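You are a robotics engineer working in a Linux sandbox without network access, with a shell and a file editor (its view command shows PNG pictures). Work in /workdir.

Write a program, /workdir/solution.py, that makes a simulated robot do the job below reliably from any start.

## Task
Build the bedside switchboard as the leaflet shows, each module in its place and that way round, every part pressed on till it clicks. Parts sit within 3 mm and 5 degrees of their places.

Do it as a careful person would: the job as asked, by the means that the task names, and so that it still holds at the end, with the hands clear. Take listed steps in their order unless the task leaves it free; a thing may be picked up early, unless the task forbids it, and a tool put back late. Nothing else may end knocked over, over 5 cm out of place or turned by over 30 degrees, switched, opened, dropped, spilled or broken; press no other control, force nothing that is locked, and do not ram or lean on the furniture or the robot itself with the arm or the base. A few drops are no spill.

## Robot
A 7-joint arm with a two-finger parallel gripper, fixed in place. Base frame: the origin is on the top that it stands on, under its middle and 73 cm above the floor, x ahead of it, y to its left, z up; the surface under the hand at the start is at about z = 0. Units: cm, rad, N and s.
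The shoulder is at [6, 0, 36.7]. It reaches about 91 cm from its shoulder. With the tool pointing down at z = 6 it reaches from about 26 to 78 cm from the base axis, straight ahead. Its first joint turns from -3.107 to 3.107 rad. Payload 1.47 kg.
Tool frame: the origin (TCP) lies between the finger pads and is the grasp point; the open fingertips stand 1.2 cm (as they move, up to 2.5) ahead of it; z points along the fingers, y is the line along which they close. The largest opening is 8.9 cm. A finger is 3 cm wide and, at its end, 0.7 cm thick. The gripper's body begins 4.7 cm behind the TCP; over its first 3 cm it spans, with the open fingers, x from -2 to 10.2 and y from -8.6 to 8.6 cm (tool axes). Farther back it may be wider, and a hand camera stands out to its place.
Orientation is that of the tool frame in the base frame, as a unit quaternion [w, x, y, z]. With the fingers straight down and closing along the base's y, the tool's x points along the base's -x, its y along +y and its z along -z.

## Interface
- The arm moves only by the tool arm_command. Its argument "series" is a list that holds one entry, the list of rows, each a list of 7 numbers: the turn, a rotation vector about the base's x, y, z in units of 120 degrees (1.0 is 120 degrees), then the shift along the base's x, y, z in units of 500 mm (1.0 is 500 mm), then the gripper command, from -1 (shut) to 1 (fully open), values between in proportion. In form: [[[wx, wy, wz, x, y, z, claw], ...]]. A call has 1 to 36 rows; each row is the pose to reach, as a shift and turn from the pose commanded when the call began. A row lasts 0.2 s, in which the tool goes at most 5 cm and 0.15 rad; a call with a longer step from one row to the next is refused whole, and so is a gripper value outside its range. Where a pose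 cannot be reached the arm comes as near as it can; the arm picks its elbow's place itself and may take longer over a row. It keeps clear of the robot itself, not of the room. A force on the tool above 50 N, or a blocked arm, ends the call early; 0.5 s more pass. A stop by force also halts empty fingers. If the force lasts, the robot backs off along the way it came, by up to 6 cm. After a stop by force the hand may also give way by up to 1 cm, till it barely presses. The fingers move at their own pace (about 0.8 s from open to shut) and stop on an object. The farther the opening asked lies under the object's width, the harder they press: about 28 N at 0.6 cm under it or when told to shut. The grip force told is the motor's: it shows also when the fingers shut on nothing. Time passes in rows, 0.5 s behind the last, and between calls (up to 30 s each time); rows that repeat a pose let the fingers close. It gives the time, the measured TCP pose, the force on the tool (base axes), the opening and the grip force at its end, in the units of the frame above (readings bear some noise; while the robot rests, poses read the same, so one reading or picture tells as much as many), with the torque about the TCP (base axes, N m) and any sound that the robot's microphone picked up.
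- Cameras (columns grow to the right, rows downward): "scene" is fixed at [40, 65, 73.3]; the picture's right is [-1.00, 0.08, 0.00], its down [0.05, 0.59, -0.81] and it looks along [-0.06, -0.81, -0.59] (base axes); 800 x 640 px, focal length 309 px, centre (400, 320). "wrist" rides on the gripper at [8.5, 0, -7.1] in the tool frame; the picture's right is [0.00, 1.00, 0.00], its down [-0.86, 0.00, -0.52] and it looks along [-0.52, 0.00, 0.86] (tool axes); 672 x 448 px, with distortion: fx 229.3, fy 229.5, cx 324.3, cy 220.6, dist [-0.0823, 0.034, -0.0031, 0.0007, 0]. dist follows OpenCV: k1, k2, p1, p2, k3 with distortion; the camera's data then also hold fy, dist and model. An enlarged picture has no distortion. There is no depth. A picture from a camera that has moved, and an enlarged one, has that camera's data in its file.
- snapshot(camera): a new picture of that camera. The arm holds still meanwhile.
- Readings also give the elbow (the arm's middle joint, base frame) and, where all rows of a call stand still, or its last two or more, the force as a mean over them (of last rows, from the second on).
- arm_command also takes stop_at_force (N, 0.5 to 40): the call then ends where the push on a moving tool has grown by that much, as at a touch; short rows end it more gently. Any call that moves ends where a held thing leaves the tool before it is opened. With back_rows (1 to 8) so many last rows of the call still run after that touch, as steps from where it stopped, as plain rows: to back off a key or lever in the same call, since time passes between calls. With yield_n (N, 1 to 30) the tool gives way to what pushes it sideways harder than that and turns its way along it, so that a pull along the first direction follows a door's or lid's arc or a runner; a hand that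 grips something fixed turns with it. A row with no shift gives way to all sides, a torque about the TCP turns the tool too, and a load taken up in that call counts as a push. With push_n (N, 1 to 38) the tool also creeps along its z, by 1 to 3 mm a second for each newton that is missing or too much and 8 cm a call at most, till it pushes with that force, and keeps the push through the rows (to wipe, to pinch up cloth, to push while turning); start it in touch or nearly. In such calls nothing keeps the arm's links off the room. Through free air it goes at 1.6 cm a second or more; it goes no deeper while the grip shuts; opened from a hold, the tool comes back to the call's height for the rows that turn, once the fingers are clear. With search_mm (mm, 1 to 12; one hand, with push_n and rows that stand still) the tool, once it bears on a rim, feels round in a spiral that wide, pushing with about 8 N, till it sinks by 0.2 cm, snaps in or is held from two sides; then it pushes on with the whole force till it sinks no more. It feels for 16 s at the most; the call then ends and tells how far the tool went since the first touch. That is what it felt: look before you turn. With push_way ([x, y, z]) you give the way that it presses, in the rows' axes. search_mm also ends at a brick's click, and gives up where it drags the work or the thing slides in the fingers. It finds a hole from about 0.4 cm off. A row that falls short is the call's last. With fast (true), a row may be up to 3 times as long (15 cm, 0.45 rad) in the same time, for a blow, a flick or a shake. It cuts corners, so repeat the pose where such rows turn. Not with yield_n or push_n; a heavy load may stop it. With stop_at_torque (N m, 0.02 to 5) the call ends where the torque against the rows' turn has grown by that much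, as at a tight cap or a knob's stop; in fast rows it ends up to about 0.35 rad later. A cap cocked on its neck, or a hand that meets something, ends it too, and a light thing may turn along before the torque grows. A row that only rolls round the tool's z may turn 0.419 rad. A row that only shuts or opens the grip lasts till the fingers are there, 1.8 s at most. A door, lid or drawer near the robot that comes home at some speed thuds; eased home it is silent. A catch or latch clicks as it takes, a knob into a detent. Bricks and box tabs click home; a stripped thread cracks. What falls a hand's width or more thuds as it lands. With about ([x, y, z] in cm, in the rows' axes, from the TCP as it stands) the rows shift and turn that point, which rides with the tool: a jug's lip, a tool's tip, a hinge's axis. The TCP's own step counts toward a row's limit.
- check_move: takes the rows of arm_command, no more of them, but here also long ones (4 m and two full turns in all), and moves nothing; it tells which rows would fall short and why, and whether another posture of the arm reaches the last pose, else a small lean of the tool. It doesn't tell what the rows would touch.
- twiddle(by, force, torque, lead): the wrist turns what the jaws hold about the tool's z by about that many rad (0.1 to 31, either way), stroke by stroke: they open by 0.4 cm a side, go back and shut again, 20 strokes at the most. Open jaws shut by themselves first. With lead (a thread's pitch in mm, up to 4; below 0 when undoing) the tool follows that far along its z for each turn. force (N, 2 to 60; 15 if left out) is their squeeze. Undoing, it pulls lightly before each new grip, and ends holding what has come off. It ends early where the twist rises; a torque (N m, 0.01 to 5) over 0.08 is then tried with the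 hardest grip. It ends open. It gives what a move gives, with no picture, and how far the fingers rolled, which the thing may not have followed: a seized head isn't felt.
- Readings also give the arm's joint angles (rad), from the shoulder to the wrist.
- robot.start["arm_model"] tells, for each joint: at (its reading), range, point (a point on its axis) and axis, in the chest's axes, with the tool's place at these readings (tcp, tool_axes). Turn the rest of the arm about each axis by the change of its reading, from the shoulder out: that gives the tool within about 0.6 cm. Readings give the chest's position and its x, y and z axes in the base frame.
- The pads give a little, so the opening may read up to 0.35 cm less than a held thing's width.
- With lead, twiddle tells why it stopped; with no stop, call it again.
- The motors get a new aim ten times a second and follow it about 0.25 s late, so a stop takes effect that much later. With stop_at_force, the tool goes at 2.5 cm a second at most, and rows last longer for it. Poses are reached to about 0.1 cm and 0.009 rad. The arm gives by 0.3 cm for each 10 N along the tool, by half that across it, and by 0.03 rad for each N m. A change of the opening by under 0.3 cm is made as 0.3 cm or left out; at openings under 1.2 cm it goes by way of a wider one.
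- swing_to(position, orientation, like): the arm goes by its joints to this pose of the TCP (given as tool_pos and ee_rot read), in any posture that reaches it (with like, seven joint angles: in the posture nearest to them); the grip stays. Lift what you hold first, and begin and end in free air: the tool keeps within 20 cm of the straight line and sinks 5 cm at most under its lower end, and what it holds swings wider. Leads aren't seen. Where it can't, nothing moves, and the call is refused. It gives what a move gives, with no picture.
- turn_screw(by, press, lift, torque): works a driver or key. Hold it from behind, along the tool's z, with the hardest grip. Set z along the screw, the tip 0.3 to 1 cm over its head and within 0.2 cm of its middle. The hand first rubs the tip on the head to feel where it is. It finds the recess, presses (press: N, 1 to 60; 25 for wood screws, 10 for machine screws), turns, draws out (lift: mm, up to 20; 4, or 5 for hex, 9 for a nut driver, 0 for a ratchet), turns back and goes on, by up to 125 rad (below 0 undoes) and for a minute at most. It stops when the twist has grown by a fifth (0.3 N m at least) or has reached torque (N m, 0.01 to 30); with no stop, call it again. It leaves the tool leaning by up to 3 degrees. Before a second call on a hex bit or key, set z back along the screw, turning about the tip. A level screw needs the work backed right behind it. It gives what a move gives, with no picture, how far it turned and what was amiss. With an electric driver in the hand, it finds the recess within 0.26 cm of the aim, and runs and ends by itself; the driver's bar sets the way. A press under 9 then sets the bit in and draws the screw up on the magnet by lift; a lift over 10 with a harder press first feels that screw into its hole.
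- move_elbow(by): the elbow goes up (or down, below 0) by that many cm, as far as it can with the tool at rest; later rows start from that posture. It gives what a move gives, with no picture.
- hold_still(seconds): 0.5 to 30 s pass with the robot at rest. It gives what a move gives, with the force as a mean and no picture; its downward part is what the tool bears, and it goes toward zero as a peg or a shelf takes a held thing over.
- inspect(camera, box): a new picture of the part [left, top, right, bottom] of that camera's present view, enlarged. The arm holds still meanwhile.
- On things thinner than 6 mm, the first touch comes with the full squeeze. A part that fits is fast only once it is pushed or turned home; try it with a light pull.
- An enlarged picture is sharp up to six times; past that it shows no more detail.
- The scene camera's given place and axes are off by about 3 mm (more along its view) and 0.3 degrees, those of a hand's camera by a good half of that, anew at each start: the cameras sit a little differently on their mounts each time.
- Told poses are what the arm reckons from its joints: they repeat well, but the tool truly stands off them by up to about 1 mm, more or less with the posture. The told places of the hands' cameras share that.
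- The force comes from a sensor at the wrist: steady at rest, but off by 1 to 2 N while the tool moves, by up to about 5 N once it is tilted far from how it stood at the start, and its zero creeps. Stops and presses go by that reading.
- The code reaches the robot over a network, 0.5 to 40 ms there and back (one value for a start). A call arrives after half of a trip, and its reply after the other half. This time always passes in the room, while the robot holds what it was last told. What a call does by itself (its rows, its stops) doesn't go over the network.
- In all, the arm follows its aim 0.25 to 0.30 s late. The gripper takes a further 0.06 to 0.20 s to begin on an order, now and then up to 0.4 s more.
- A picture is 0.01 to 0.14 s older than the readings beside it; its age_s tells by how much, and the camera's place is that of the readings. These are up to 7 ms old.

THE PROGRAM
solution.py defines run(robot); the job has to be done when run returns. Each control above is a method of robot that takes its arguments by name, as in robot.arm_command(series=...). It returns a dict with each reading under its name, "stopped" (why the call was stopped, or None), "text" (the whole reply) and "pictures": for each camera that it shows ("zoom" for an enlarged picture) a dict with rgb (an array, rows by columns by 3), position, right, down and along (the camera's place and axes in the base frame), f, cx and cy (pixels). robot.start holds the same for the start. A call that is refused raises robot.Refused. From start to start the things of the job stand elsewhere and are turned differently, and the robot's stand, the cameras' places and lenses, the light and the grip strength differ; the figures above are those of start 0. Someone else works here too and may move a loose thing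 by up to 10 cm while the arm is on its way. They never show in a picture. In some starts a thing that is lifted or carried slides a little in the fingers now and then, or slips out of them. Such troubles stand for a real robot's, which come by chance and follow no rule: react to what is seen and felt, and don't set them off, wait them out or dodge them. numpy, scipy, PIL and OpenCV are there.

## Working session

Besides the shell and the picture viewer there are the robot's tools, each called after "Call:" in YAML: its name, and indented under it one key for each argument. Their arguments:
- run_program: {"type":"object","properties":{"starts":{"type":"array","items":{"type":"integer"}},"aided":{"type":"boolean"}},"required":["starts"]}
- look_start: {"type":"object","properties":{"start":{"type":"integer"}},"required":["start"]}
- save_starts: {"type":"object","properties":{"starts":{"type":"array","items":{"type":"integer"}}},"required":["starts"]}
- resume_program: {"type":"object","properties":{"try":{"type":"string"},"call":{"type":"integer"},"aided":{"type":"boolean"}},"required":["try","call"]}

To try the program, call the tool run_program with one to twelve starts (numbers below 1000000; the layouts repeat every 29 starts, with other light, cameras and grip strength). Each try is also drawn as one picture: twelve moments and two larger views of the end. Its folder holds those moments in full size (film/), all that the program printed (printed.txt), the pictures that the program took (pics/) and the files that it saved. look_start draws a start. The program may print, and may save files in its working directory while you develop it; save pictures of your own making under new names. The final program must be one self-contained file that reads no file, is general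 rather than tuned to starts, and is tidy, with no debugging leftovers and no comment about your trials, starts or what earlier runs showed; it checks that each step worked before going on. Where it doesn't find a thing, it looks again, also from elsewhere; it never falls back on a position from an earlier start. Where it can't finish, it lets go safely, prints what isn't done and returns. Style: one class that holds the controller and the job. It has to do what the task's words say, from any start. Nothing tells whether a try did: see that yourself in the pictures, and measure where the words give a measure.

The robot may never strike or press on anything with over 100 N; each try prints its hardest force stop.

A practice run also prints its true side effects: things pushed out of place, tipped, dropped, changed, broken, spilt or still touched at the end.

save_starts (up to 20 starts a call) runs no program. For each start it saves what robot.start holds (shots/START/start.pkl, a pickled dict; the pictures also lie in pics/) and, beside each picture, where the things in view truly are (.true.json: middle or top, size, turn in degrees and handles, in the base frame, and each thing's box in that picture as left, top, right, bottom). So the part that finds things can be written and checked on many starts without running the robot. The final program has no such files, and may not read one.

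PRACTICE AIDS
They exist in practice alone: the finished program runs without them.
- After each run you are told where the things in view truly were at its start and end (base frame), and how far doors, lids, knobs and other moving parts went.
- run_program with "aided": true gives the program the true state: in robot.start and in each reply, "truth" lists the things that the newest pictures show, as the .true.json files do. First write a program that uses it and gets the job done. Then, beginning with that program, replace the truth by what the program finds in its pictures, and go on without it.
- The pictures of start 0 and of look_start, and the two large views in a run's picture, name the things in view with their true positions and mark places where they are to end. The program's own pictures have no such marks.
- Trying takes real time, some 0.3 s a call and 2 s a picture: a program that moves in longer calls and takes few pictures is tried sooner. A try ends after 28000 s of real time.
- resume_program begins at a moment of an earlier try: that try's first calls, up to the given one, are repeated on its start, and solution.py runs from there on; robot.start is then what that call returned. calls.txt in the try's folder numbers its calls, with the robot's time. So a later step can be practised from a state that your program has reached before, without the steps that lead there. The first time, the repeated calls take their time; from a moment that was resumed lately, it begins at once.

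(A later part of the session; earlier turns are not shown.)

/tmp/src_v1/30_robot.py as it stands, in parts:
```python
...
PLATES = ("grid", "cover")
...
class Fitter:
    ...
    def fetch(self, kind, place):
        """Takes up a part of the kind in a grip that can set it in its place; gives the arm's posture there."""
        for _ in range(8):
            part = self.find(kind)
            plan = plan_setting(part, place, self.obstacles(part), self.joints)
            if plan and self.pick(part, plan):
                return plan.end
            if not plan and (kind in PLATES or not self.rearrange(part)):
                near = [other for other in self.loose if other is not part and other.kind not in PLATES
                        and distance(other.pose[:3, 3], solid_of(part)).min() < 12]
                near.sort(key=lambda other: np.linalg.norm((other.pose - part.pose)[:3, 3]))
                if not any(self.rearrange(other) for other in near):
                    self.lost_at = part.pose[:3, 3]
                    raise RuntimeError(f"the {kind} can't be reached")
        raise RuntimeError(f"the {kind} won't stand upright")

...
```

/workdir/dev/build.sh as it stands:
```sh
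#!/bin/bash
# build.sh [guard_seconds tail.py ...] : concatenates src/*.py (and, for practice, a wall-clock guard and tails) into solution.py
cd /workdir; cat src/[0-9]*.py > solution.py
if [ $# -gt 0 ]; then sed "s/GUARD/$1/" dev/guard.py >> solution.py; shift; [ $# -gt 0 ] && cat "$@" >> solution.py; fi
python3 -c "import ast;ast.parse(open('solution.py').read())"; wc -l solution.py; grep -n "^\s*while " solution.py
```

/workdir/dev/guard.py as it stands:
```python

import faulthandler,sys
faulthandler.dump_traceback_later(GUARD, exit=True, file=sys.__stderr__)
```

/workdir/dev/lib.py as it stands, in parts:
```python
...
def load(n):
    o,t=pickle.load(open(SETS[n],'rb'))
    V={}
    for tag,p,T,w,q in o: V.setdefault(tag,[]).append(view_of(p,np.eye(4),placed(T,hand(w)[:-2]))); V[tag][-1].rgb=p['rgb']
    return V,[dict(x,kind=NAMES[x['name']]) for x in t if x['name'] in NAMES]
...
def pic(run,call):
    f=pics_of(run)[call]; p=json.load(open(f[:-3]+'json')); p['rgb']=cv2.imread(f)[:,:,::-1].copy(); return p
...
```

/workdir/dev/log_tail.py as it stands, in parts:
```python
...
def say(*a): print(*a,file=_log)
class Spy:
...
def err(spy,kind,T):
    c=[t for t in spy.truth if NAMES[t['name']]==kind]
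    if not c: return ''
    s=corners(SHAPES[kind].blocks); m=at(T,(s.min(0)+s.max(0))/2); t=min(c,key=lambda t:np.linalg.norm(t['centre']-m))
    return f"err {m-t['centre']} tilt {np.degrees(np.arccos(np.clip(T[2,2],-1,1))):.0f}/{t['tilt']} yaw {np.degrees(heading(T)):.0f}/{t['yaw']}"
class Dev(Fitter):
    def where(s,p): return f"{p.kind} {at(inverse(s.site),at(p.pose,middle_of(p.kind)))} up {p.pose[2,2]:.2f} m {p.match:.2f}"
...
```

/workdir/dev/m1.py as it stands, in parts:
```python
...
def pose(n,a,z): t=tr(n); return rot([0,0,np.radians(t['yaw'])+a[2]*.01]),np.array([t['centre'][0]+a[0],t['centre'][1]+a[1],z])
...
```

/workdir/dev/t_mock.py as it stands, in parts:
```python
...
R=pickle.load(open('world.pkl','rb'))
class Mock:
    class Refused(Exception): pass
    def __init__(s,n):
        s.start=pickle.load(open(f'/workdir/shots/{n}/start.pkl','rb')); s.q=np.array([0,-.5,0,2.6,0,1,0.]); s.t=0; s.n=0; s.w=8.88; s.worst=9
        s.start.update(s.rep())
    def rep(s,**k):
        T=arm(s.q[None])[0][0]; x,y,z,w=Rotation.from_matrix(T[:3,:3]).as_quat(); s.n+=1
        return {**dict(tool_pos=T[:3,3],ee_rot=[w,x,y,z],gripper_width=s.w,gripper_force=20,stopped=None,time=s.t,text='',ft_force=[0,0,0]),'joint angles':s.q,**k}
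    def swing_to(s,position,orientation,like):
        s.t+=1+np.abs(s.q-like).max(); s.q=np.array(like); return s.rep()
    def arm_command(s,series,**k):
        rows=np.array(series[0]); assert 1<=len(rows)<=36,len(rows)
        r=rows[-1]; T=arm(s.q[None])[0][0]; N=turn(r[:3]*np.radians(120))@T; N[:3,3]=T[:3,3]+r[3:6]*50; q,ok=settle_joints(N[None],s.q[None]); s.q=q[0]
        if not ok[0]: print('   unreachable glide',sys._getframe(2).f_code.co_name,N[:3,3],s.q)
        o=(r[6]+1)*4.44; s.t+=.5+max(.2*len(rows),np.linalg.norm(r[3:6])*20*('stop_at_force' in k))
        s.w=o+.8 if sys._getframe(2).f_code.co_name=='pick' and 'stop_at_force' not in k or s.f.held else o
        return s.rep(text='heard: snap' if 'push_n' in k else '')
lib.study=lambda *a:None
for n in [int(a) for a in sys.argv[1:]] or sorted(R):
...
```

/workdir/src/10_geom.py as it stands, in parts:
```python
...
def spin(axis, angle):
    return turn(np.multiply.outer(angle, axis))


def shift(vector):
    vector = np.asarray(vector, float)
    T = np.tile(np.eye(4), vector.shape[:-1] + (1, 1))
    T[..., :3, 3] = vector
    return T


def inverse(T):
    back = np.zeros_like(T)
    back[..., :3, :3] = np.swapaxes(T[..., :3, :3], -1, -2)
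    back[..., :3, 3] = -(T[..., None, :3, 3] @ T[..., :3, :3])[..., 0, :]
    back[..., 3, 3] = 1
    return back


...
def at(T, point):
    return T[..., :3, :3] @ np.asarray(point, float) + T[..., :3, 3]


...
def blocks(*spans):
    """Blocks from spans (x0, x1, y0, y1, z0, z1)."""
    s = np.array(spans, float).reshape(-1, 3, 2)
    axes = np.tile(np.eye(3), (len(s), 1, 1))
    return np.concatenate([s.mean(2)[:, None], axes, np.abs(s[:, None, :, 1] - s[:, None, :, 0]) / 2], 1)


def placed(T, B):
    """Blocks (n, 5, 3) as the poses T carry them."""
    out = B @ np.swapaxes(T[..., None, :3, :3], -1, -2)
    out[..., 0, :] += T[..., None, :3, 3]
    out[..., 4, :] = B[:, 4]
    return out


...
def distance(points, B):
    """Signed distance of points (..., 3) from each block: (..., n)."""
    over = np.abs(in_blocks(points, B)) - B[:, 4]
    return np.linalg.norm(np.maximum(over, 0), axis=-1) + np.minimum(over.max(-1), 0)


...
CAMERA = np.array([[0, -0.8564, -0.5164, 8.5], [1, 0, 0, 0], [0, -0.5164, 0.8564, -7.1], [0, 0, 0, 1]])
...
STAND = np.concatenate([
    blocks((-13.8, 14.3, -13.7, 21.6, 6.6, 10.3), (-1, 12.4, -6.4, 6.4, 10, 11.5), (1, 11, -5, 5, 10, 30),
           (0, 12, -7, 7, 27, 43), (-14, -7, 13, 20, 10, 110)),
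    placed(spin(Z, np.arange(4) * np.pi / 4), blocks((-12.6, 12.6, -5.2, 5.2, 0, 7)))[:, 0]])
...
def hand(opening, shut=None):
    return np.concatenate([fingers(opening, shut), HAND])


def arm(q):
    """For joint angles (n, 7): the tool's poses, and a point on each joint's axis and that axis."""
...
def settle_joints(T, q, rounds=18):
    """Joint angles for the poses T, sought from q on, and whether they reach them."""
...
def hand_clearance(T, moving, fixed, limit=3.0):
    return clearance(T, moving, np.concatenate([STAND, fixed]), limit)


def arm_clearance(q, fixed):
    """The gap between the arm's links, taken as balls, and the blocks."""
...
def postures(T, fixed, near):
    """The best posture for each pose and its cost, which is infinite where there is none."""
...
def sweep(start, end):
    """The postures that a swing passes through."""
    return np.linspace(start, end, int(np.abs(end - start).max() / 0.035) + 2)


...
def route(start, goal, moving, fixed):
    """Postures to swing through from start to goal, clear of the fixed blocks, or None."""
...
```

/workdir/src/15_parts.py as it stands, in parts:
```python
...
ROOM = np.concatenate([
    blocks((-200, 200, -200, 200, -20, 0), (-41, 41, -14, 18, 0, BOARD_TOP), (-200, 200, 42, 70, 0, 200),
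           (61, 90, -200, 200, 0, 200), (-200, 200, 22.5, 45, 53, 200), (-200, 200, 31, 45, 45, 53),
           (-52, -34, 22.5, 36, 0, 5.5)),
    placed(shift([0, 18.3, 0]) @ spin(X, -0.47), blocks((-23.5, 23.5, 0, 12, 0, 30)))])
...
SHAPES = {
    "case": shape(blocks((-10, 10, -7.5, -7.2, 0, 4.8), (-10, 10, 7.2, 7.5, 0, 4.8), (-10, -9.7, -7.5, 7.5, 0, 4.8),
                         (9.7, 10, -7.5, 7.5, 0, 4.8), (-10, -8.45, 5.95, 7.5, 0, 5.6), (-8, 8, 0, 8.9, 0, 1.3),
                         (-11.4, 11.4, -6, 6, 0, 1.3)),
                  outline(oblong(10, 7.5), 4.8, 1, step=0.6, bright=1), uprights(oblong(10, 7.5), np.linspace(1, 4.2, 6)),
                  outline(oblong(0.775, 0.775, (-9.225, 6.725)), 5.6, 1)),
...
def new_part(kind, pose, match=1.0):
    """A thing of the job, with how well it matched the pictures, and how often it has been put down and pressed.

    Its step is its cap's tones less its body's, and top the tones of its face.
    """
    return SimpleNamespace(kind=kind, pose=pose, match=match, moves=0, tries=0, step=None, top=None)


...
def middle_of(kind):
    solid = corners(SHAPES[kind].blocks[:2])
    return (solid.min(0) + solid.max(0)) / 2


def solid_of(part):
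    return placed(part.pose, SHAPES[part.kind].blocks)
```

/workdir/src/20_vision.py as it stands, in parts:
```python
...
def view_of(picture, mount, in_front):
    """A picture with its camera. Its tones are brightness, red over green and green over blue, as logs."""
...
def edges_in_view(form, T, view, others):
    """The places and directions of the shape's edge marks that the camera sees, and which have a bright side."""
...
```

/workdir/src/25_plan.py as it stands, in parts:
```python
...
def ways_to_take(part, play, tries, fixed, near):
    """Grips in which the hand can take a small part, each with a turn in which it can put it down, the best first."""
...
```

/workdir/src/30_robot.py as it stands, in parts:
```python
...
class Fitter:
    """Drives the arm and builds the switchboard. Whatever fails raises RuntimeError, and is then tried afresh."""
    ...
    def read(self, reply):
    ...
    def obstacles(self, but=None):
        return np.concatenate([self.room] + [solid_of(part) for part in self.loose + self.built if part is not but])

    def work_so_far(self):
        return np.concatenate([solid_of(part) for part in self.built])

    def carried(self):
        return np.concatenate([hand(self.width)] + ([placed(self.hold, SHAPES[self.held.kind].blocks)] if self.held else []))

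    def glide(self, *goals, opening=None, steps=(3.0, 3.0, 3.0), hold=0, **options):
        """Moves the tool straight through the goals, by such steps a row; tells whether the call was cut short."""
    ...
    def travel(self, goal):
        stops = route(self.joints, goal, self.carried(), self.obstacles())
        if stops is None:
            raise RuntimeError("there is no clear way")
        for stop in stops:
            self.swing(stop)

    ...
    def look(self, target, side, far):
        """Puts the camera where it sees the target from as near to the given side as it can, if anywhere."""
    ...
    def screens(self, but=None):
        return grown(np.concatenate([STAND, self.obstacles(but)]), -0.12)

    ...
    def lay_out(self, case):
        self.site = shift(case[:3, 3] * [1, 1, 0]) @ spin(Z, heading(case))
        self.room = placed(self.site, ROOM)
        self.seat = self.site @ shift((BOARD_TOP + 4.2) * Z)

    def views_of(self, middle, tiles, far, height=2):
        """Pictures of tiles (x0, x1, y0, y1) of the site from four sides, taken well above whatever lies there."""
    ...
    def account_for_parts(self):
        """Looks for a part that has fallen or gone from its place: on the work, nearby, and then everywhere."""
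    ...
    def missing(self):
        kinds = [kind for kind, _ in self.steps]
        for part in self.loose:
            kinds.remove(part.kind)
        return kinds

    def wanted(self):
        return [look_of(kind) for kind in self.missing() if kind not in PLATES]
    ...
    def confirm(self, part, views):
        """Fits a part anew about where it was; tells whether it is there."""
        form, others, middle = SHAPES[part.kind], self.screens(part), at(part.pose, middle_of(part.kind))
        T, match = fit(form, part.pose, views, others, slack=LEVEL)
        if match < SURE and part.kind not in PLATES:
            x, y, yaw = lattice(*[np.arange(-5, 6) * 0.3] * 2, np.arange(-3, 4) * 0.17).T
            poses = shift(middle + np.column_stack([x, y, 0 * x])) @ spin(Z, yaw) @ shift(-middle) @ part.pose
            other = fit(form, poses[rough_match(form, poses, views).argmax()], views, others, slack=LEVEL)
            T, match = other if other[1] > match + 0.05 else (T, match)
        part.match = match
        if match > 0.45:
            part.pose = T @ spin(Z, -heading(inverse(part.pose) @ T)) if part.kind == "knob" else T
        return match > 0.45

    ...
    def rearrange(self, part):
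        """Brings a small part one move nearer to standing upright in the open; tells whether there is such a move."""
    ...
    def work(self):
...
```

```bash
cd /workdir; grep -n -B14 -A22 "no longer" runs/017_start4/log.txt | cut -c1-150; for n in 3 4 7 8; do grep -c "search_mm" runs/017_start$n/log.txt; grep -E "HEARD" runs/017_start$n/log.txt | awk '{print $3,$4,$5}' | sort | uniq -c | sort -rn | head -6; done
```

```text
108-82 135.8 press_home<do_step {'stop_at_force': 5} [-0.02 -0.    9.85] w 0.0 F [ 0.4 -0.5  0. ]   STOP stopped in row 7: the force on the tool chang
109-83 138.0 push<press_home<do_step {'push_n': 36, 'yield_n': 2} [-0.07 -0.01  9.72] w 0.0 F [-3.4 -0.8 35.9]  HEARD snap 
110-84 139.0 press_home<do_step  [ 0.45 -0.63 12.3 ] w 0.0 F [ 0.4 -0.5  0.2]   
111-== step 1 indicator call 84 cpu 70
112-85 140.5 grip<view_from_above<check_work  [ 0.43 -0.61 12.29] w 8.89 F [ 0.2 -0.4  0.2]   
113-86 141.7 travel<view_from_above<check_work  [-0.02  0.01 21.04] w 8.89 F [ 0.1 -0.1  0.2]   
114-87 photo view_from_above<check_work [210, 50, 437, 270]
115-88 146.0 travel<view_from_above<check_work  [-0.    0.05 21.01] w 8.89 F [ 0.  -0.4  0.3]   
116-89 photo view_from_above<check_work [211, 49, 439, 269]
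117-   seat [ 0.04  0.05 -0.  ] -0.0016 err [ 0.5  -0.48  0.03] tilt 0/0 yaw -135/-135.0
118-90 148.3 grip<pick<rearrange  [-0.    0.05 21.02] w 4.87 F [ 0.2 -0.6  0.1]   
119-91 150.8 travel<pick<rearrange  [-41.83   7.14   9.26] w 4.87 F [ 0.3 -0.5  0.6]   
120-92 photo pick<rearrange [256, 140, 389, 261]
121-   confirm indicator [-43.03   6.7    1.9 ] up 0.09 m 0.10 moved [0. 0. 0.] False err [-5.92  1.36  0.81] tilt 85/87 yaw 29/-70.0
122:!!  the indicator is no longer where it was
123-== step 1 indicator call 92 cpu 71
124-93 152.3 grip<view_from_above<search_work  [-41.8    7.15   9.24] w 8.89 F [ 0.1 -0.6  0.1]   
125-94 154.7 travel<view_from_above<search_work  [ 0.03  0.01 20.93] w 8.89 F [ 0.1 -0.3  0.5]   
126-95 photo view_from_above<search_work [210, 49, 438, 271]
127-   on work []
128-96 157.2 travel<look<views_of  [-40.65   4.52  20.76] w 8.89 F [-0.1  0.2  0.4]   
129-97 photo views_of<search [201, 11, 483, 299]
130-98 159.0 travel<look<views_of  [-39.41  11.87  20.63] w 8.89 F [ 0.4 -0.1  0.1]   
131-99 photo views_of<search [195, 0, 513, 293]
132-100 161.0 travel<look<views_of  [-42.39  -0.32  19.18] w 8.89 F [ 0.2 -0.1  0.5]   
133-101 photo views_of<search [184, 0, 449, 268]
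134-102 164.6 travel<look<views_of  [-35.8    7.04  19.87] w 8.89 F [ 0.  -0.3  0.3]   
135-103 photo views_of<search [178, 0, 527, 259]
136-   confirm switch [-31.07  11.03   2.77] up 0.04 m 0.64 moved [-0.03  0.04 -0.  ] True err [-0.02  0.13 -0.02] tilt 87/87 yaw -111/69.0
137-   stock indicator [-46.28  11.73   1.07] up 0.04 m 0.74
138-   missing []
139-104 167.5 grip<pick<rearrange  [-35.79   7.05  19.89] w 4.87 F [-0.3 -0.3  0.3]   
140-105 170.9 travel<pick<rearrange  [-44.45  11.17   8.28] w 4.87 F [-0.2 -0.1  0.1]   
141-106 photo pick<rearrange [264, 160, 385, 287]
142-   confirm indicator [-46.29  11.82   1.07] up 0.04 m 0.88 moved [ 0.04 -0.07 -0.  ] True err [ 0.04  0.05 -0.02] tilt 87/87 yaw -71/-70.0
143-107 173.6 pick<rearrange<<genexpr> {'stop_at_force': 6} [-45.63  11.47   3.38] w 4.87 F [-0.4  0.   0.1]   
144-108 175.3 pick<rearrange<<genexpr>  [-45.65  11.48   3.43] w 3.46 F [0.  0.1 0.3]   
11
     12 push<set_in<do_step {'push_n': 25,
      2 push<press_home<do_step {'push_n': 36,
11
     13 push<set_in<do_step {'push_n': 25,
      2 push<press_home<do_step {'push_n': 36,
14
     12 push<set_in<do_step {'push_n': 25,
      2 push<press_home<do_step {'push_n': 36,
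      1 push<set_in<do_step {'push_n': 8,
9
     12 push<set_in<do_step {'push_n': 25,
      2 push<press_home<do_step {'push_n': 36,
      1 push<set_in<do_step {'push_n': 8,
```

```bash
cd /workdir/dev; rm -f /tmp/*.jpg; cat > /tmp/a.py <<'EOF'
from lib import *
run='017_start8'
c=[int(l.split()[0]) for l in open(f'/workdir/runs/{run}/log.txt') if 'photo view_from_above' in l]
print(c[-5:])
p=pic(run,c[-3]); print(p['rgb'].shape)
cv2.imwrite('/tmp/a.jpg',cv2.resize((255*(p['rgb'][:,:,::-1]/255)**.8).astype(np.uint8),None,fx=1.2,fy=1.2))
V,t=load(8)
print({k:len(v) for k,v in V.items()})
if 'leaflet' in V:
    cv2.imwrite('/tmp/b.jpg',(255*(V['leaflet'][0].rgb[:,:,::-1]/255)**.8).astype(np.uint8))
EOF
python3 -c "exec(open('/tmp/a.py').read())" 2>&1 | tail
```

```text
[396, 398, 419, 421, 439]
(448, 672, 3)
{'over': 1, 'survey': 24, 'leaflet': 2, 'indicator module': 3}
```

View /tmp/a.jpg

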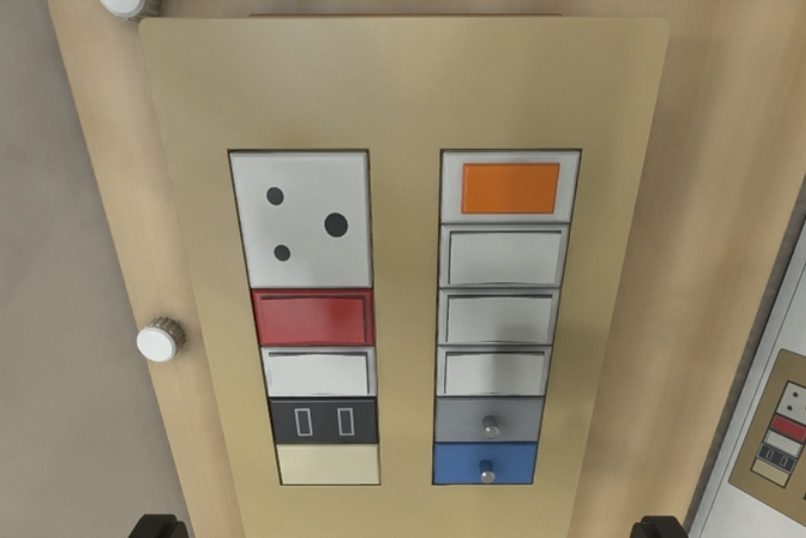

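View /tmp/b.jpg

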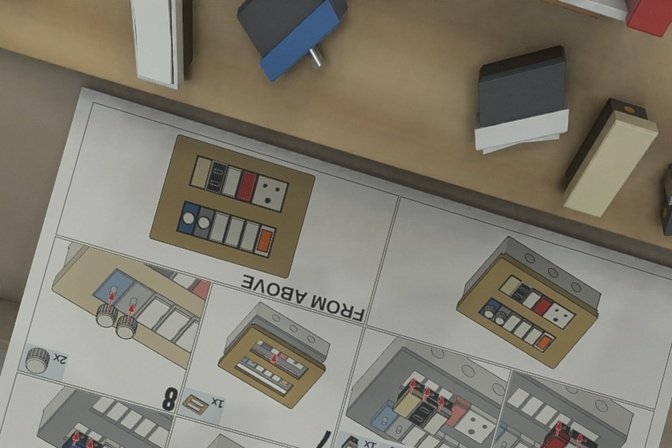

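```bash
cd /workdir; cat > dev/ed.py <<'EOF'
def sub(f,a,b):
    f='/workdir/'+f; s=open(f).read(); assert s.count(a)==1,(f,a,s.count(a)); open(f,'w').write(s.replace(a,b))
EOF
cd dev; python3 - <<'EOF'
from ed import sub
sub('src/30_robot.py','''        """Fits a part anew about where it was; tells whether it is there."""
        form, others, middle = SHAPES[part.kind], self.screens(part), at(part.pose, middle_of(part.kind))
''','''        """Fits a part anew about where it was; tells whether it is there, or at least may be there out of sight."""
        form, others, middle = SHAPES[part.kind], self.screens(part), at(part.pose, middle_of(part.kind))
        if sum(len(edges_in_view(form, part.pose, view, others)[0]) for view in views) < 22:
            return True
''')
sub('src/30_robot.py','''        for part in self.loose:
            if part.kind not in PLATES and not part.moves and distance(part.pose[:3, 3], later[-1:])[0] < 9:
                if not ways_to_take(part, 0.8, 5, later, self.joints):
                    self.rearrange(part)
''','''        for _ in range(8):
            self.account_for_parts()
            near = [part for part in self.loose if part.kind not in PLATES and distance(part.pose[:3, 3], later[-1:])[0] < 9]
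            if not any(self.rearrange(part) for part in near if not ways_to_take(part, 0.8, 5, later, self.joints)):
                return
''')
s=open('t_mock.py').read()
s=s.replace("        s.t+=1+np.abs(s.q-like).max(); s.q=np.array(like); return s.rep()","""        dt=.7+1.2*np.abs(s.q-like).max()
        if s.f.held:
            for u in np.arange(0,dt,.1): s.under(arm((s.q+u/dt*(np.array(like)-s.q))[None])[0][0],s.t+u)
        s.t+=dt; s.q=np.array(like); return s.rep()
    def under(s,T,t):
        f=s.f
        if 1<t-s.t0<4.5:
            p=at(T@f.hold,middle_of(f.held.kind)); x,y,z=at(inverse(f.site),p)
            def over(B,m=0): return len(B) and (distance(np.array([[p[0],p[1],h] for h in np.arange(0,p[2],.5)]),B)<m).any()
            w='work' if over(f.work_so_far(),.5) or abs(x)<10 and abs(y)<7.5 else 'plate' if any(over(solid_of(q),.5) for q in f.loose if q.kind in PLATES) else 'slab' if over(STAND,.5) else 'leaflet' if over(placed(f.site,ROOM[-1:]),.5) else 'off' if abs(x)>55 or y<-38 else 'part' if any(over(solid_of(q),.5) for q in f.loose) else 'ground'
            STAT.setdefault((f.held.kind if f.held.kind in PLATES+('knob',) else 'module',w),[]).append(z)""")
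s=s.replace("class Mock:","STAT={}\nclass Mock:")
s=s.replace("        o=(r[6]+1)*4.44;","""        if not s.f.held: s.t0=s.t+1.4
        else:
            for u in np.arange(0,.5+.2*len(rows),.1): s.under(N,s.t+u)
        o=(r[6]+1)*4.44;""")
s+="\nfor k in sorted(STAT): print(k,len(STAT[k]),np.percentile(STAT[k],[10,50,90]).round())\n"
open('t_mock.py','w').write(s)
EOF
timeout 570 python3 t_mock.py | cut -c1-200 | grep -v "is built"
```

```text
0 calls 389 sim 558 cpu 19
3 calls 373 sim 526 cpu 20
4 calls 365 sim 524 cpu 17
5 calls 377 sim 523 cpu 17
7 calls 394 sim 563 cpu 20
8 calls 354 sim 496 cpu 16
  raked
9 calls 367 sim 513 cpu 21
10 calls 406 sim 574 cpu 20
12 calls 416 sim 578 cpu 20
13 calls 387 sim 553 cpu 21
16 calls 405 sim 564 cpu 18
19 calls 403 sim 568 cpu 17
('cover', 'ground') 135 [11. 14. 17.]
('cover', 'work') 287 [ 7.  8. 15.]
('grid', 'ground') 186 [ 9. 13. 16.]
('grid', 'part') 19 [14. 16. 16.]
('grid', 'work') 218 [ 7. 12. 14.]
('knob', 'ground') 740 [ 2. 10. 15.]
('knob', 'part') 3 [13. 13. 14.]
('knob', 'plate') 6 [10. 11. 13.]
('knob', 'work') 663 [10. 12. 16.]
('module', 'ground') 6657 [ 2.  9. 15.]
('module', 'leaflet') 28 [13. 14. 17.]
('module', 'off') 36 [7. 8. 8.]
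('module', 'part') 185 [11. 14. 17.]
('module', 'plate') 62 [ 9. 11. 15.]
('module', 'work') 3521 [ 8.  8. 16.]
```

```bash
cd /workdir; cat > dev/drop_tail.py <<'EOF'


class Dropper(Dev):
    def __init__(s,robot):
        super().__init__(robot)
        s.rng=np.random.default_rng(int(robot.start['pictures']['scene']['rgb'].sum())+SEED)
        first=[s.steps[i] for i in PICKED]
        s.steps=first+[x for i,x in enumerate(s.steps) if i not in PICKED]; s.left=dict(DROPS); s.rest=len(s.steps)-len(first); s.last=None
    def hover(s,T,near):
        key=(s.held.kind,len(s.steps)) if s.held else None
        if key and key!=s.last: s.last=key; s.todo=s.left.get(key[0],0)
        if key and s.todo>0:
            s.todo-=1
            goal=settle_joints(T[None],near[None])[0][0]
            stops=route(s.joints,goal,s.carried(),s.obstacles())
            qs=np.concatenate([sweep(a,b) for a,b in zip([s.joints]+list(stops),stops)])
            d=np.linalg.norm((arm(qs)[0]-T)[:,:2,3],axis=1); want=s.rng.uniform(0,20 if key[0] in PLATES else 10)
            i=int(np.argmax(d<want)) if (d<want).any() else len(qs)-1
            s.travel(qs[i]); say('DROP',key[0],at(inverse(s.site),at(s.pose@s.hold,middle_of(key[0]))))
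            s.glide(s.pose,opening=s.width+1.5)
        super().hover(T,near)
    def do_step(s):
        if len(s.steps)<=s.rest: s.steps=[]; return
        super().do_step()
    def account_for_parts(s):
        lost=s.lost_at is not None
        super().account_for_parts()
        if lost:
            for p in s.loose:
                if not hasattr(p,'told'): say('   FOUND',s.where(p),err(s.robot,p.kind,p.pose))
        for p in s.loose: p.told=1
def run(robot):
    spy=Spy(robot); f=spy.f=Dropper(spy)
    try: f.work()
    except Exception: say(traceback.format_exc()); print(traceback.format_exc()[-600:])
    print('sim',round(f.reply['time']),'calls',spy.n)
SEED=0; PICKED=[0,5,6,7,2,12,13,14]; DROPS=dict(grid=2,dimmer=1,fan=1,socket=1,switch=1,cover=2,knob=1)
EOF
dev/build.sh 3300 dev/log_tail.py dev/drop_tail.py
```

```text
1846 solution.py
```

Call:
run_program:
  starts: [1,2,5,9]
  aided: true

```text
start 1: the program ran to its end; ended at 290 s after 371 calls; force stops 0; side effects: none; picture: runs/018_start1/film.png
truly, at the start (base frame, cm): grid frame middle [59.2, 30.2, 2.4], turned -154.0 degrees; indicator module middle [79.5, 11.8, 2.8], turned -160.0 degrees; white switch module middle [79.7, 20.6, 2.8], turned -45.0 degrees; white switch module middle [49.9, -13.3, 2.8], turned 169.0 degrees; white switch module middle [36.3, -40.8, 1.8], turned -28.0 degrees; white switch module middle [63.8, -2.2, 2.8], turned -138.0 degrees; dimmer module middle [58.0, -7.8, 3.9], turned -135.0 degrees; fan regulator module middle [67.0, 7.0, 2.8], turned -112.0 degrees; three-pin module middle [40.2, -21.1, 3.4], turned 27.0 degrees; red switch module middle [24.9, -38.1, 1.1], turned -53.0 degrees; charger module middle [72.7, 10.7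, 2.8], turned -1.0 degrees; blank module middle [68.9, -0.3, 2.8], turned -135.0 degrees; cover plate middle [27.6, -15.6, 2.5], turned -135.0 degrees; small knob middle [44.7, 13.8, 2.5], turned 26.0 degrees; small knob middle [31.9, 2.8, 2.5], turned -153.0 degrees; surface case middle [48.4, 1.8, 4.5], turned -135.0 degrees
truly, at the end (base frame, cm): grid frame middle [59.2, 30.2, 2.4], turned -154.0 degrees; indicator module middle [79.5, 11.8, 2.8], turned -160.0 degrees; white switch module middle [79.7, 20.6, 2.8], turned -45.0 degrees; white switch module middle [49.9, -13.3, 2.8], turned 169.0 degrees; white switch module middle [36.3, -40.8, 1.8], turned -28.0 degrees; white switch module middle [63.8, -2.2, 2.8], turned -138.0 degrees; dimmer module middle [58.0, -7.8, 3.9], turned -135.0 degrees; fan regulator module middle [67.0, 7.0, 2.8], turned -112.0 degrees; three-pin module middle [40.2, -21.1, 3.4], turned 27.0 degrees; red switch module middle [24.9, -38.1, 1.1], turned -53.0 degrees; charger module middle [72.7, 10.7, 2.8], turned -1.0 degrees; blank module middle [68.9, -0.3, 2.8], turned -135.0 degrees; cover plate middle [27.6, -15.6, 2.5], turned -135.0 degrees; small knob middle [44.7, 13.8, 2.5], turned 26.0 degrees; small knob middle [31.9, 2.8, 2.5], turned -153.0 degrees
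the arm finds no way: it found no way there; nothing moved
the arm finds no way: it found no way there; nothing moved
the arm finds no way: it found no way there; nothing moved
the arm finds no way: it found no way there; nothing moved
the arm finds no way: it found no way there; nothing moved
the arm finds no way: it found no way there; nothing moved
the arm finds no way: it found no way there; nothing moved
the arm finds no way: it found no way there; nothing moved
the arm finds no way: it found no way there; nothing moved
the arm finds no way: it found no way there; nothing moved
not done: grid, dimmer, fan, socket, switch, cover, knob, knob, indicator, switch, switch, red, switch, charger, blank
sim 290 calls 331

start 2: the program ran to its end; ended at 96 s after 63 calls; force stops 0; side effects: none; picture: runs/018_start2/film.png
truly, at the start (base frame, cm): grid frame middle [30.3, 51.6, 2.4], turned -8.0 degrees; indicator module middle [46.6, 59.5, 1.8], turned 120.0 degrees; white switch module middle [49.9, 45.1, 2.8], turned -84.0 degrees; white switch module middle [45.6, 8.6, 2.8], turned 6.0 degrees; white switch module middle [45.2, -12.0, 2.8], turned -156.0 degrees; white switch module middle [45.1, 24.0, 2.8], turned 86.0 degrees; dimmer module middle [33.2, 33.4, 2.8], turned -122.0 degrees; fan regulator module middle [47.7, 32.9, 2.8], turned 141.0 degrees; three-pin module middle [46.6, -3.8, 3.4], turned -76.0 degrees; red switch module middle [51.8, -23.3, 2.5], turned 4.0 degrees; charger module middle [46.5, 39.5, 3.4], turned -90.0 degrees; blank module middle [46.5, 27.5, 3.4], turned -90.0 degrees; cover plate middle [30.5, -11.5, 2.5], turned -90.0 degrees; small knob middle [22.3, 24.2, 2.5], turned -73.0 degrees;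 small knob middle [17.6, 5.1, 0.8], turned 72.0 degrees; surface case middle [33.0, 15.5, 4.5], turned -90.0 degrees
truly, at the end (base frame, cm): grid frame middle [34.2, 17.5, 6.7], turned -86.0 degrees; indicator module middle [46.6, 59.5, 1.8], turned 120.0 degrees; white switch module middle [49.9, 45.1, 2.8], turned -84.0 degrees; white switch module middle [45.6, 8.6, 2.8], turned 6.0 degrees; white switch module middle [45.2, -12.0, 2.8], turned -156.0 degrees; white switch module middle [45.1, 24.0, 2.8], turned 86.0 degrees; dimmer module middle [33.2, 33.4, 2.8], turned -122.0 degrees; fan regulator module middle [47.7, 32.9, 2.8], turned 141.0 degrees; three-pin module middle [46.6, -3.8, 3.4], turned -76.0 degrees; red switch module middle [51.8, -23.3, 2.5], turned 4.0 degrees; charger module middle [46.5, 39.5, 3.4], turned -90.0 degrees; blank module middle [46.5, 27.5, 3.4], turned -90.0 degrees; cover plate middle [30.5, -11.5, 2.5], turned -90.0 degrees; small knob middle [22.3, 24.2, 2.5], turned -73.0 degrees; small knob middle [17.6, 5.1, 0.8], turned 72.0 degrees; switchboard leaflet middle [62.0, 15.5, 13.3], turned -90.0 degrees
the grid slipped out of the fingers
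^^^^^^^^^^^^^^^^^^^^^^^^^^^^^^^^^^^^^^^^^^^
  File "solution.py", line 1787, in take_stock
    old=list(s.loose); super().take_stock(views,span,least)
                       ~~~~~~~~~~~~~~~~~~^^^^^^^^^^^^^^^^^^
  File "solution.py", line 1433, in take_stock
    plate = find_plate(kind, views, self.site, span, self.work_so_far())
  File "solution.py", line 662, in find_plate
    for planes in ([(BOARD_TOP, site, span)], on_ground, on_work * near_work):
                                                         ~~~~~~~~^~~~~~~~~~~
TypeError: can't multiply sequence by non-int of type 'numpy.bool'

sim 96 calls 63

start 5: the program ran to its end; ended at 91 s after 61 calls; force stops 0; side effects: none; picture: runs/018_start5/film.png
truly, at the start (base frame, cm): grid frame middle [63.3, -26.5, 2.4], turned 90.0 degrees; indicator module middle [59.8, -49.5, 2.8], turned -158.0 degrees; white switch module middle [75.2, -40.7, 2.8], turned -58.0 degrees; white switch module middle [23.5, -46.5, 3.5], turned 180.0 degrees; white switch module middle [-8.4, -50.4, 1.1], turned 89.0 degrees; white switch module middle [19.4, -43.7, 2.8], turned 1.0 degrees; dimmer module middle [51.7, -29.3, 2.8], turned 74.0 degrees; fan regulator module middle [53.3, -41.3, 2.8], turned -144.0 degrees; three-pin module middle [14.0, -46.5, 3.4], turned 180.0 degrees; red switch module middle [6.0, -47.0, 2.8], turned -81.0 degrees; charger module middle [48.4, -21.6, 2.8], turned 5.0 degrees; blank module middle [33.8, -46.5, 2.8], turned 58.0 degrees; cover plate middle [8.5, -30.5, 2.5], turned -180.0 degrees; small knob middle [32.8, -12.4, 0.9], turned -13.0 degrees; small knob middle [33.7, -23.1, 2.5], turned 174.0 degrees; surface case middle [35.5, -33.0, 4.5], turned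 180.0 degrees
truly, at the end (base frame, cm): grid frame middle [39.0, -32.5, 7.4], turned 171.0 degrees; indicator module middle [59.8, -49.5, 2.8], turned -158.0 degrees; white switch module middle [75.2, -40.7, 2.8], turned -58.0 degrees; white switch module middle [23.5, -46.5, 3.5], turned -180.0 degrees; white switch module middle [19.4, -43.7, 2.8], turned 1.0 degrees; dimmer module middle [51.7, -29.3, 2.8], turned 74.0 degrees; fan regulator module middle [53.3, -41.3, 2.8], turned -144.0 degrees; three-pin module middle [14.0, -46.5, 3.4], turned -180.0 degrees; red switch module middle [6.0, -47.0, 2.8], turned -81.0 degrees; charger module middle [48.4, -21.6, 2.8], turned 5.0 degrees; blank module middle [33.8, -46.5, 2.8], turned 58.0 degrees; cover plate middle [8.5, -30.5, 2.5], turned -180.0 degrees; small knob middle [32.8, -12.4, 0.9], turned -13.0 degrees; switchboard leaflet middle [28.4, -62.9, 13.3], turned -179.0 degrees; surface case middle [35.5, -33.0, 4.5], turned 180.0 degrees; electrics board middle [35.5, -35.0, 1.5], turned -180.0 degrees
the grid slipped out of the fingers
^^^^^^^^^^^^^^^^^^^^^^^^^^^^^^^^^^^^^^^^^^^
  File "solution.py", line 1787, in take_stock
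    old=list(s.loose); super().take_stock(views,span,least)
                       ~~~~~~~~~~~~~~~~~~^^^^^^^^^^^^^^^^^^
  File "solution.py", line 1433, in take_stock
    plate = find_plate(kind, views, self.site, span, self.work_so_far())
  File "solution.py", line 662, in find_plate
    for planes in ([(BOARD_TOP, site, span)], on_ground, on_work * near_work):
                                                         ~~~~~~~~^~~~~~~~~~~
TypeError: can't multiply sequence by non-int of type 'numpy.bool'

sim 91 calls 61

start 9: the program ran to its end; ended at 101 s after 61 calls; force stops 0; side effects: none; picture: runs/018_start9/film.png
truly, at the start (base frame, cm): grid frame middle [11.3, 31.4, 2.4], turned -28.0 degrees; indicator module middle [18.6, 43.4, 2.3], turned 140.0 degrees; white switch module middle [26.5, 43.8, 2.8], turned 160.0 degrees; white switch module middle [55.0, 13.2, 2.8], turned 174.0 degrees; white switch module middle [79.6, -15.3, 2.1], turned -45.0 degrees; white switch module middle [46.0, 19.8, 3.5], turned -45.0 degrees; dimmer module middle [35.8, 20.6, 2.8], turned 165.0 degrees; fan regulator module middle [37.5, 28.3, 3.9], turned -45.0 degrees; three-pin module middle [62.2, -1.6, 3.4], turned -59.0 degrees; red switch module middle [78.7, -2.7, 1.8], turned 63.0 degrees; charger module middle [33.2, 32.5, 3.4], turned -45.0 degrees; blank module middle [41.7, 24.0, 3.4], turned -45.0 degrees; cover plate middle [58.0, -14.8, 2.5], turned -45.0 degrees; small knob middle [16.3, 8.6, 0.9], turned 145.0 degrees; small knob middle [33.5, -5.7, 2.5], turned 3.0 degrees; surface case middle [40.7, 6.0, 4.5], turned -45.0 degrees
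truly, at the end (base frame, cm): grid frame middle [40.6, 6.0, 6.7], turned -45.0 degrees; indicator module middle [18.6, 43.4, 2.3], turned 140.0 degrees; white switch module middle [26.5, 43.8, 2.8], turned 160.0 degrees; white switch module middle [55.0, 13.2, 2.8], turned 174.0 degrees; white switch module middle [79.6, -15.3, 2.1], turned -45.0 degrees; white switch module middle [46.0, 19.8, 3.5], turned -45.0 degrees; dimmer module middle [35.8, 20.6, 2.8], turned 165.0 degrees; fan regulator module middle [37.5, 28.3, 3.9], turned -45.0 degrees; three-pin module middle [62.2, -1.6, 3.4], turned -59.0 degrees; red switch module middle [78.7, -2.7, 1.8], turned 63.0 degrees; charger module middle [33.2, 32.5, 3.4], turned -45.0 degrees; blank module middle [41.7, 24.0, 3.4], turned -45.0 degrees; cover plate middle [58.0, -14.8, 2.5], turned -45.0 degrees; small knob middle [16.3, 8.6, 0.9], turned 145.0 degrees; small knob middle [33.5, -5.7, 2.5], turned 3.0 degrees; switchboard leaflet middle [66.7, 22.8, 13.3], turned -44.0 degrees
the grid slipped out of the fingers
^^^^^^^^^^^^^^^^^^^^^^^^^^^^^^^^^^^^^^^^^^^
  File "solution.py", line 1787, in take_stock
    old=list(s.loose); super().take_stock(views,span,least)
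                       ~~~~~~~~~~~~~~~~~~^^^^^^^^^^^^^^^^^^
  File "solution.py", line 1433, in take_stock
    plate = find_plate(kind, views, self.site, span, self.work_so_far())
  File "solution.py", line 662, in find_plate
    for planes in ([(BOARD_TOP, site, span)], on_ground, on_work * near_work):
                                                         ~~~~~~~~^~~~~~~~~~~
TypeError: can't multiply sequence by non-int of type 'numpy.bool'

sim 101 calls 61
```

```bash
cd /workdir; grep -v photo runs/018_start1/log.txt | sed -n '1,48p' | cut -c1-150; ls runs/018_start1; grep -h -B1 -A3 REFUSED runs/017_start7/log.txt | cut -c1-130 | head -30
```

```text
1 1.4 find_site  [35.92  1.76 34.08] w 8.87 F [ 0.2  0.4 -0.2]   
2 3.6 travel<look<find_site  [25.93 -0.11 25.48] w 8.87 F [ 0.3  0.2 -0.5]   
3 5.6 travel<look<find_site  [28.83 -3.02 28.03] w 8.87 F [ 0.3  0.3 -0.1]   
4 7.0 travel<look<find_site  [37.19  0.86 38.58] w 8.87 F [ 0.2  0.2 -0.2]   
6 9.0 travel<look<views_of  [-4.    0.79 29.7 ] w 8.87 F [-0.1  0.2 -0.5]   
9 11.2 travel<look<views_of  [-14.43   4.46  25.84] w 8.87 F [-0.1 -0.1  0.2]   
12 13.9 travel<look<views_of  [  1.42 -18.22  21.41] w 8.87 F [ 0.8  0.4 -0.1]   
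15 16.6 travel<look<views_of  [10.8  8.7 27. ] w 8.87 F [ 0.1  0.1 -0.3] dq 0.30  
18 19.5 travel<look<views_of  [-30.01   0.86  29.76] w 8.87 F [ 0.4 -0.1 -0.2]   
21 21.3 travel<look<views_of  [-28.04   0.53  29.27] w 8.87 F [ 0.7 -0.1 -0.4]   
24 23.2 travel<look<views_of  [-28.57 -12.62  25.28] w 8.87 F [0.1 0.  0. ]   
27 25.6 travel<look<views_of  [-21.84   6.17  26.86] w 8.87 F [ 0.   0.1 -0.5]   
30 27.2 travel<look<views_of  [28.61  6.22 29.11] w 8.87 F [-0.1  0.2 -0.3]   
33 29.5 travel<look<views_of  [15.21  5.45 22.47] w 8.87 F [ 0.1 -0.3 -0.2]   
   swing_to travel<look<views_of REFUSED it found no way there; nothing moved
36 31.9 travel<look<views_of  [30.79  0.07 26.67] w 8.87 F [ 0.2 -0.2 -0.1]   
   swing_to travel<look<views_of REFUSED it found no way there; nothing moved
37 33.1 travel<look<views_of  [35.23 -3.01 27.83] w 8.87 F [0.2 0.2 0.1]   
   swing_to travel<look<views_of REFUSED it found no way there; nothing moved
38 34.0 travel<look<views_of  [37.25 -4.28 28.22] w 8.87 F [ 0.6 -0.1 -0.2]   
   swing_to travel<look<views_of REFUSED it found no way there; nothing moved
39 36.3 travel<look<views_of  [-5.48  6.27 29.16] w 8.87 F [0.7 0.2 0. ]   
42 39.3 travel<look<views_of  [-14.42   4.45  25.89] w 8.87 F [ 0.1  0.1 -0.6]   
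45 42.0 travel<look<views_of  [  1.35 -18.16  21.41] w 8.87 F [0.3 0.  0.2]   
48 44.6 travel<look<views_of  [10.76  8.79 27.01] w 8.87 F [0.  0.  0.2] dq 0.27  
51 46.7 travel<look<views_of  [-30.11   0.75  29.7 ] w 8.87 F [ 0.3  0.2 -0.1]   
54 47.7 travel<look<views_of  [-28.06   0.59  29.37] w 8.87 F [ 0.4  0.3 -0.4]   
57 49.6 travel<look<views_of  [-28.59 -12.54  25.34] w 8.87 F [ 0.5  0.1 -0.3]   
60 52.1 travel<look<views_of  [-21.86   6.18  26.96] w 8.87 F [ 0.   0.1 -0.2]   
63 54.0 travel<look<views_of  [28.64  6.25 29.21] w 8.87 F [ 0.6 -0.1 -0.3]   
66 56.3 travel<look<views_of  [15.27  5.47 22.46] w 8.87 F [-0.2  0.1 -0.4]   
   swing_to travel<look<views_of REFUSED it found no way there; nothing moved
69 58.7 travel<look<views_of  [30.85  0.01 26.62] w 8.87 F [ 0.  -0.6 -0.3]   
   swing_to travel<look<views_of REFUSED it found no way there; nothing moved
70 59.9 travel<look<views_of  [35.25 -3.   27.87] w 8.87 F [ 0.4  0.3 -0.1]   
   swing_to travel<look<views_of REFUSED it found no way there; nothing moved
71 60.8 travel<look<views_of  [37.2  -4.22 28.27] w 8.87 F [ 0.2  0.  -0.1]   
   swing_to travel<look<views_of REFUSED it found no way there; nothing moved
72 63.1 travel<look<views_of  [-5.55  6.19 29.13] w 8.87 F [ 0.4  0.  -0.5]   
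75 66.1 travel<look<views_of  [-14.48   4.46  25.9 ] w 8.87 F [ 0.1  0.1 -0.3]   
78 68.8 travel<look<views_of  [  1.41 -18.18  21.35] w 8.87 F [ 0.3  0.2 -0.1]   
81 72.2 travel<look<views_of  [10.71  8.63 27.  ] w 8.87 F [-0.1  0.1 -0.6] dq 0.24  
84 75.1 travel<look<views_of  [-30.02   0.74  29.66] w 8.87 F [ 0.   0.1 -0.2]   
87 76.9 travel<look<views_of  [-28.02   0.56  29.28] w 8.87 F [ 0.2  0.  -0.4]   
90 79.1 travel<look<views_of  [-29.98 -10.56  26.76] w 8.87 F [ 0.1 -0.1 -0.4]   
93 81.7 travel<look<views_of  [-19.65   4.5   25.99] w 8.87 F [ 0.1 -0.1 -0.1]   
96 83.8 travel<look<views_of  [28.6   3.32 29.47] w 8.87 F [-0.2 -0.3 -0.2]   
99 85.3 travel<look<views_of  [17.09  4.23 24.3 ] w 8.87 F [ 0.1 -0.3 -0.3]   
calls.txt
film
film.png
log.txt
pics
printed.txt
solution.py
238 381.8 withdraw<pick<rearrange  [-33.02   8.35   9.45] w 4.46 F [-0.2  0.8 -0.2]   
   swing_to travel<put<rearrange REFUSED it found no way there; nothing moved
239 383.6 travel<put<rearrange  [-32.9   10.33   9.66] w 4.46 F [-0.7  0.6 -0.5]   
240 385.3 travel<put<rearrange  [-35.22   4.68  15.4 ] w 4.46 F [-0.2  0.3  0. ]   
241 386.9 travel<put<rearrange  [-40.9    7.23   8.7 ] w 4.46 F [-0.8  0.1 -0.9]   
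--
583 937.6 travel<put<rearrange  [ 1.87  3.63 17.2 ] w 1.84 F [0.4 0.5 0.7]   
   swing_to travel<put<rearrange REFUSED it found no way there; nothing moved
   swing_to travel<put<rearrange REFUSED it found no way there; nothing moved
584 939.1 travel<put<rearrange  [13.66  9.77 15.45] w 1.84 F [-0.1  0.5  0.1]   
   swing_to travel<put<rearrange REFUSED it found no way there; nothing moved
585 940.2 travel<put<rearrange  [17.61 11.94 15.07] w 1.84 F [0.5 0.4 0.3]   
586 941.3 travel<put<rearrange  [20.36 13.17 14.57] w 1.84 F [0.6 0.9 0. ]   
587 943.5 travel<put<rearrange  [24.61  2.91  9.71] w 1.84 F [ 0.5  0.5 -0.1]   
```

```bash
cd /workdir; grep -n "swing" runs/018_start1/calls.txt | sed -n '12,20p'; cd dev; cat > /tmp/a.py <<'EOF'
src=open('t_mock.py').read(); exec(src[:src.index('lib.study')])
m=Mock(1); m.f=f=Fitter(m); case=shift([48.4,1.8,1.7])@spin(Z,np.radians(-135)); f.built=[new_part('case',case)]; f.lay_out(case)
f.photo=lambda p:None
old=f.swing
def sw(g,splits=3):
    T=arm(g[None])[0]; print(splits,g,at(inverse(f.site),T[0,:3,3]),T[0,:3,3],hand_clearance(T,hand(8.9),blocks(),20),arm_clearance(g[None],f.obstacles())); old(g,splits)
f.swing=sw
m.q=np.array([0,-.5,0,2.0,0,1.3,0.]); f.read(m.rep())
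for x in (0,-34,34): f.views_of((x,2),[],37)
EOF
python3 -c "exec(open('/tmp/a.py').read())" 2>&1 | tail -8; python3 - <<'EOF'
from lib import *
L=pickle.load(open('/workdir/runs/013_start1/log.pkl','rb')) if os.path.exists('/workdir/runs/013_start1/log.pkl') else []
for a,q,r,t,s in L:
    if r is None: print(a,q,s[:60])
EOF
```

```text
30:30 27.2 s swing_to
33:33 29.5 s swing_to
36:36 31.9 s swing_to
37:37 33.1 s swing_to
38:38 34.0 s swing_to
39:39 36.3 s swing_to
42:42 39.3 s swing_to
45:45 42.0 s swing_to
48:48 44.6 s swing_to
3 [-0.24  0.76  0.    1.53  1.09  1.23 -2.45] [-15.9   13.04  20.34] [68.86  3.83 20.34] [20.] [5.17]
3 [-0.39 -0.06 -0.01  2.25  0.99  1.39 -2.44] [-0.83 -0.45 35.34] [48.67  2.71 35.34] [20.] [8.24]
3 [-1.05  0.06 -0.    2.06  0.14  1.42 -2.66] [37.97  8.69 28.92] [ 27.69 -31.19  28.92] [20.] [1.93]
3 [-0.78  0.48 -0.    1.91 -0.05  1.7  -2.26] [32.4   2.78 20.06] [ 27.46 -23.08  20.06] [16.86] [6.27]
3 [-0.43  0.69  0.    1.41 -0.2   1.81 -2.38] [20.53 14.89 22.93] [ 44.41 -23.25  22.93] [20.] [1.09]
3 [-0.61  0.47  0.    2.05 -0.43  2.25 -2.28] [37.54 -6.37 32.15] [ 17.35 -20.24  32.15] [9.25] [9.89]
3 [-1.03 -0.58 -0.    2.64  0.15  1.13 -2.65] [35.26 -0.33 29.9 ] [ 23.23 -22.9   29.9 ] [9.25] [11.38]
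3 [-1.22  0.06 -0.    2.11  0.16  1.27  0.79] [44.75  8.64 27.02] [ 22.86 -35.95  27.02] [20.] [5.11]
```

```bash
cd /workdir/dev; cat > /tmp/a.py <<'EOF'
src=open('t_mock.py').read(); exec(src[:src.index('lib.study')])
m=Mock(1); m.f=f=Fitter(m); case=shift([48.4,1.8,1.7])@spin(Z,np.radians(-135)); f.built=[new_part('case',case)]; f.lay_out(case)
for c in (31,34):
    p=pic('018_start1',c); v=view_of(p,np.eye(4),blocks()); T=v.told@inverse(CAMERA); print(c,at(inverse(f.site),T[:3,3]))
    fs=sorted(glob.glob('/workdir/runs/018_start1/pics/*_zoom.json'))
s=json.load(open(fs[0])); print(s.keys())
EOF
python3 -c "exec(open('/tmp/a.py').read())" 2>&1 | tail -8; sed -n '34,41p' ../runs/018_start1/calls.txt; ls ../runs/018_start1/pics | sed -n '1,6p'
```

```text
31 [28.7   6.46 29.08]
34 [15.31  5.6  22.43]
dict_keys(['position', 'right', 'down', 'along', 'f', 'cx', 'cy', 'age_s'])
34 29.5 s inspect
35 29.6 s inspect
36 31.9 s swing_to
37 33.1 s swing_to
38 34.0 s swing_to
39 36.3 s swing_to
40 36.3 s inspect
41 36.3 s inspect
000_scene.json
000_scene.png
000_wrist.json
000_wrist.png
006_zoom.json
006_zoom.png
```

```bash
cd /workdir/dev; cat > /tmp/a.py <<'EOF'
src=open('t_mock.py').read(); exec(src[:src.index('lib.study')])
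m=Mock(1); m.f=f=Fitter(m); case=shift([48.4,1.8,1.7])@spin(Z,np.radians(-135)); f.built=[new_part('case',case)]; f.lay_out(case)
p=pic('018_start1',34); v=view_of(p,np.eye(4),blocks()); T=(v.told@inverse(CAMERA))[None]
q,c=postures(T,blocks((100,101,0,1,0,1)),np.zeros(7)); print(q,c); m.q=q[0]; f.read(m.rep())
def sw(g,splits=3):
    for u in (0.5,.75,.875,1):
        x=f.joints+u*(g-f.joints); T,pts,ax=arm(x[None]); print(u,x,at(inverse(f.site),T[0,:3,3]),T[0,:3,3],T[0,:3,2],T[0,:3,0],hand_clearance(T,hand(8.9),blocks(),20),arm_clearance(x[None],f.obstacles()))
    print(pts[0])
f.swing=sw
f.look(at(f.site,[34,2,2]),f.site[:3,:3]@np.array([0,-.7,1]),37)
EOF
python3 -c "exec(open('/tmp/a.py').read())" 2>&1 | tail -13
```

```text
[[-0.02  0.29  0.    2.09 -0.56  1.44  1.71]] [0.87]
0.5 [-0.67 -0.26  0.    2.46 -0.14  1.29  2.18] [31.    0.14 26.82] [ 26.58 -20.22  26.82] [-0.35  0.1  -0.93] [-0.89 -0.36  0.29] [11.9] [10.76]
0.75 [-1.   -0.53  0.    2.64  0.07  1.21  2.42] [35.43 -3.   27.96] [ 21.22 -21.13  27.96] [-0.04  0.19 -0.98] [-0.95  0.29  0.1 ] [10.11] [10.99]
0.875 [-1.17 -0.67  0.    2.74  0.17  1.17  2.54] [37.32 -4.26 28.31] [ 19.   -21.58  28.31] [ 0.11  0.15 -0.98] [-0.81  0.59  0.  ] [7.93] [9.35]
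1 [-1.33 -0.8  -0.    2.83  0.28  1.14  2.65] [39.24 -5.33 28.54] [ 16.89 -22.18  28.54] [ 0.24  0.06 -0.97] [-0.56  0.82 -0.09] [5.52] [7.39]
[[  6.     0.    36.7 ]
 [  6.     0.    36.7 ]
 [  0.96  20.5   57.01]
 [  1.82  16.97  60.8 ]
 [  9.99 -16.22  52.72]
 [  9.99 -16.22  52.72]
 [ 13.27 -23.14  43.07]]
```

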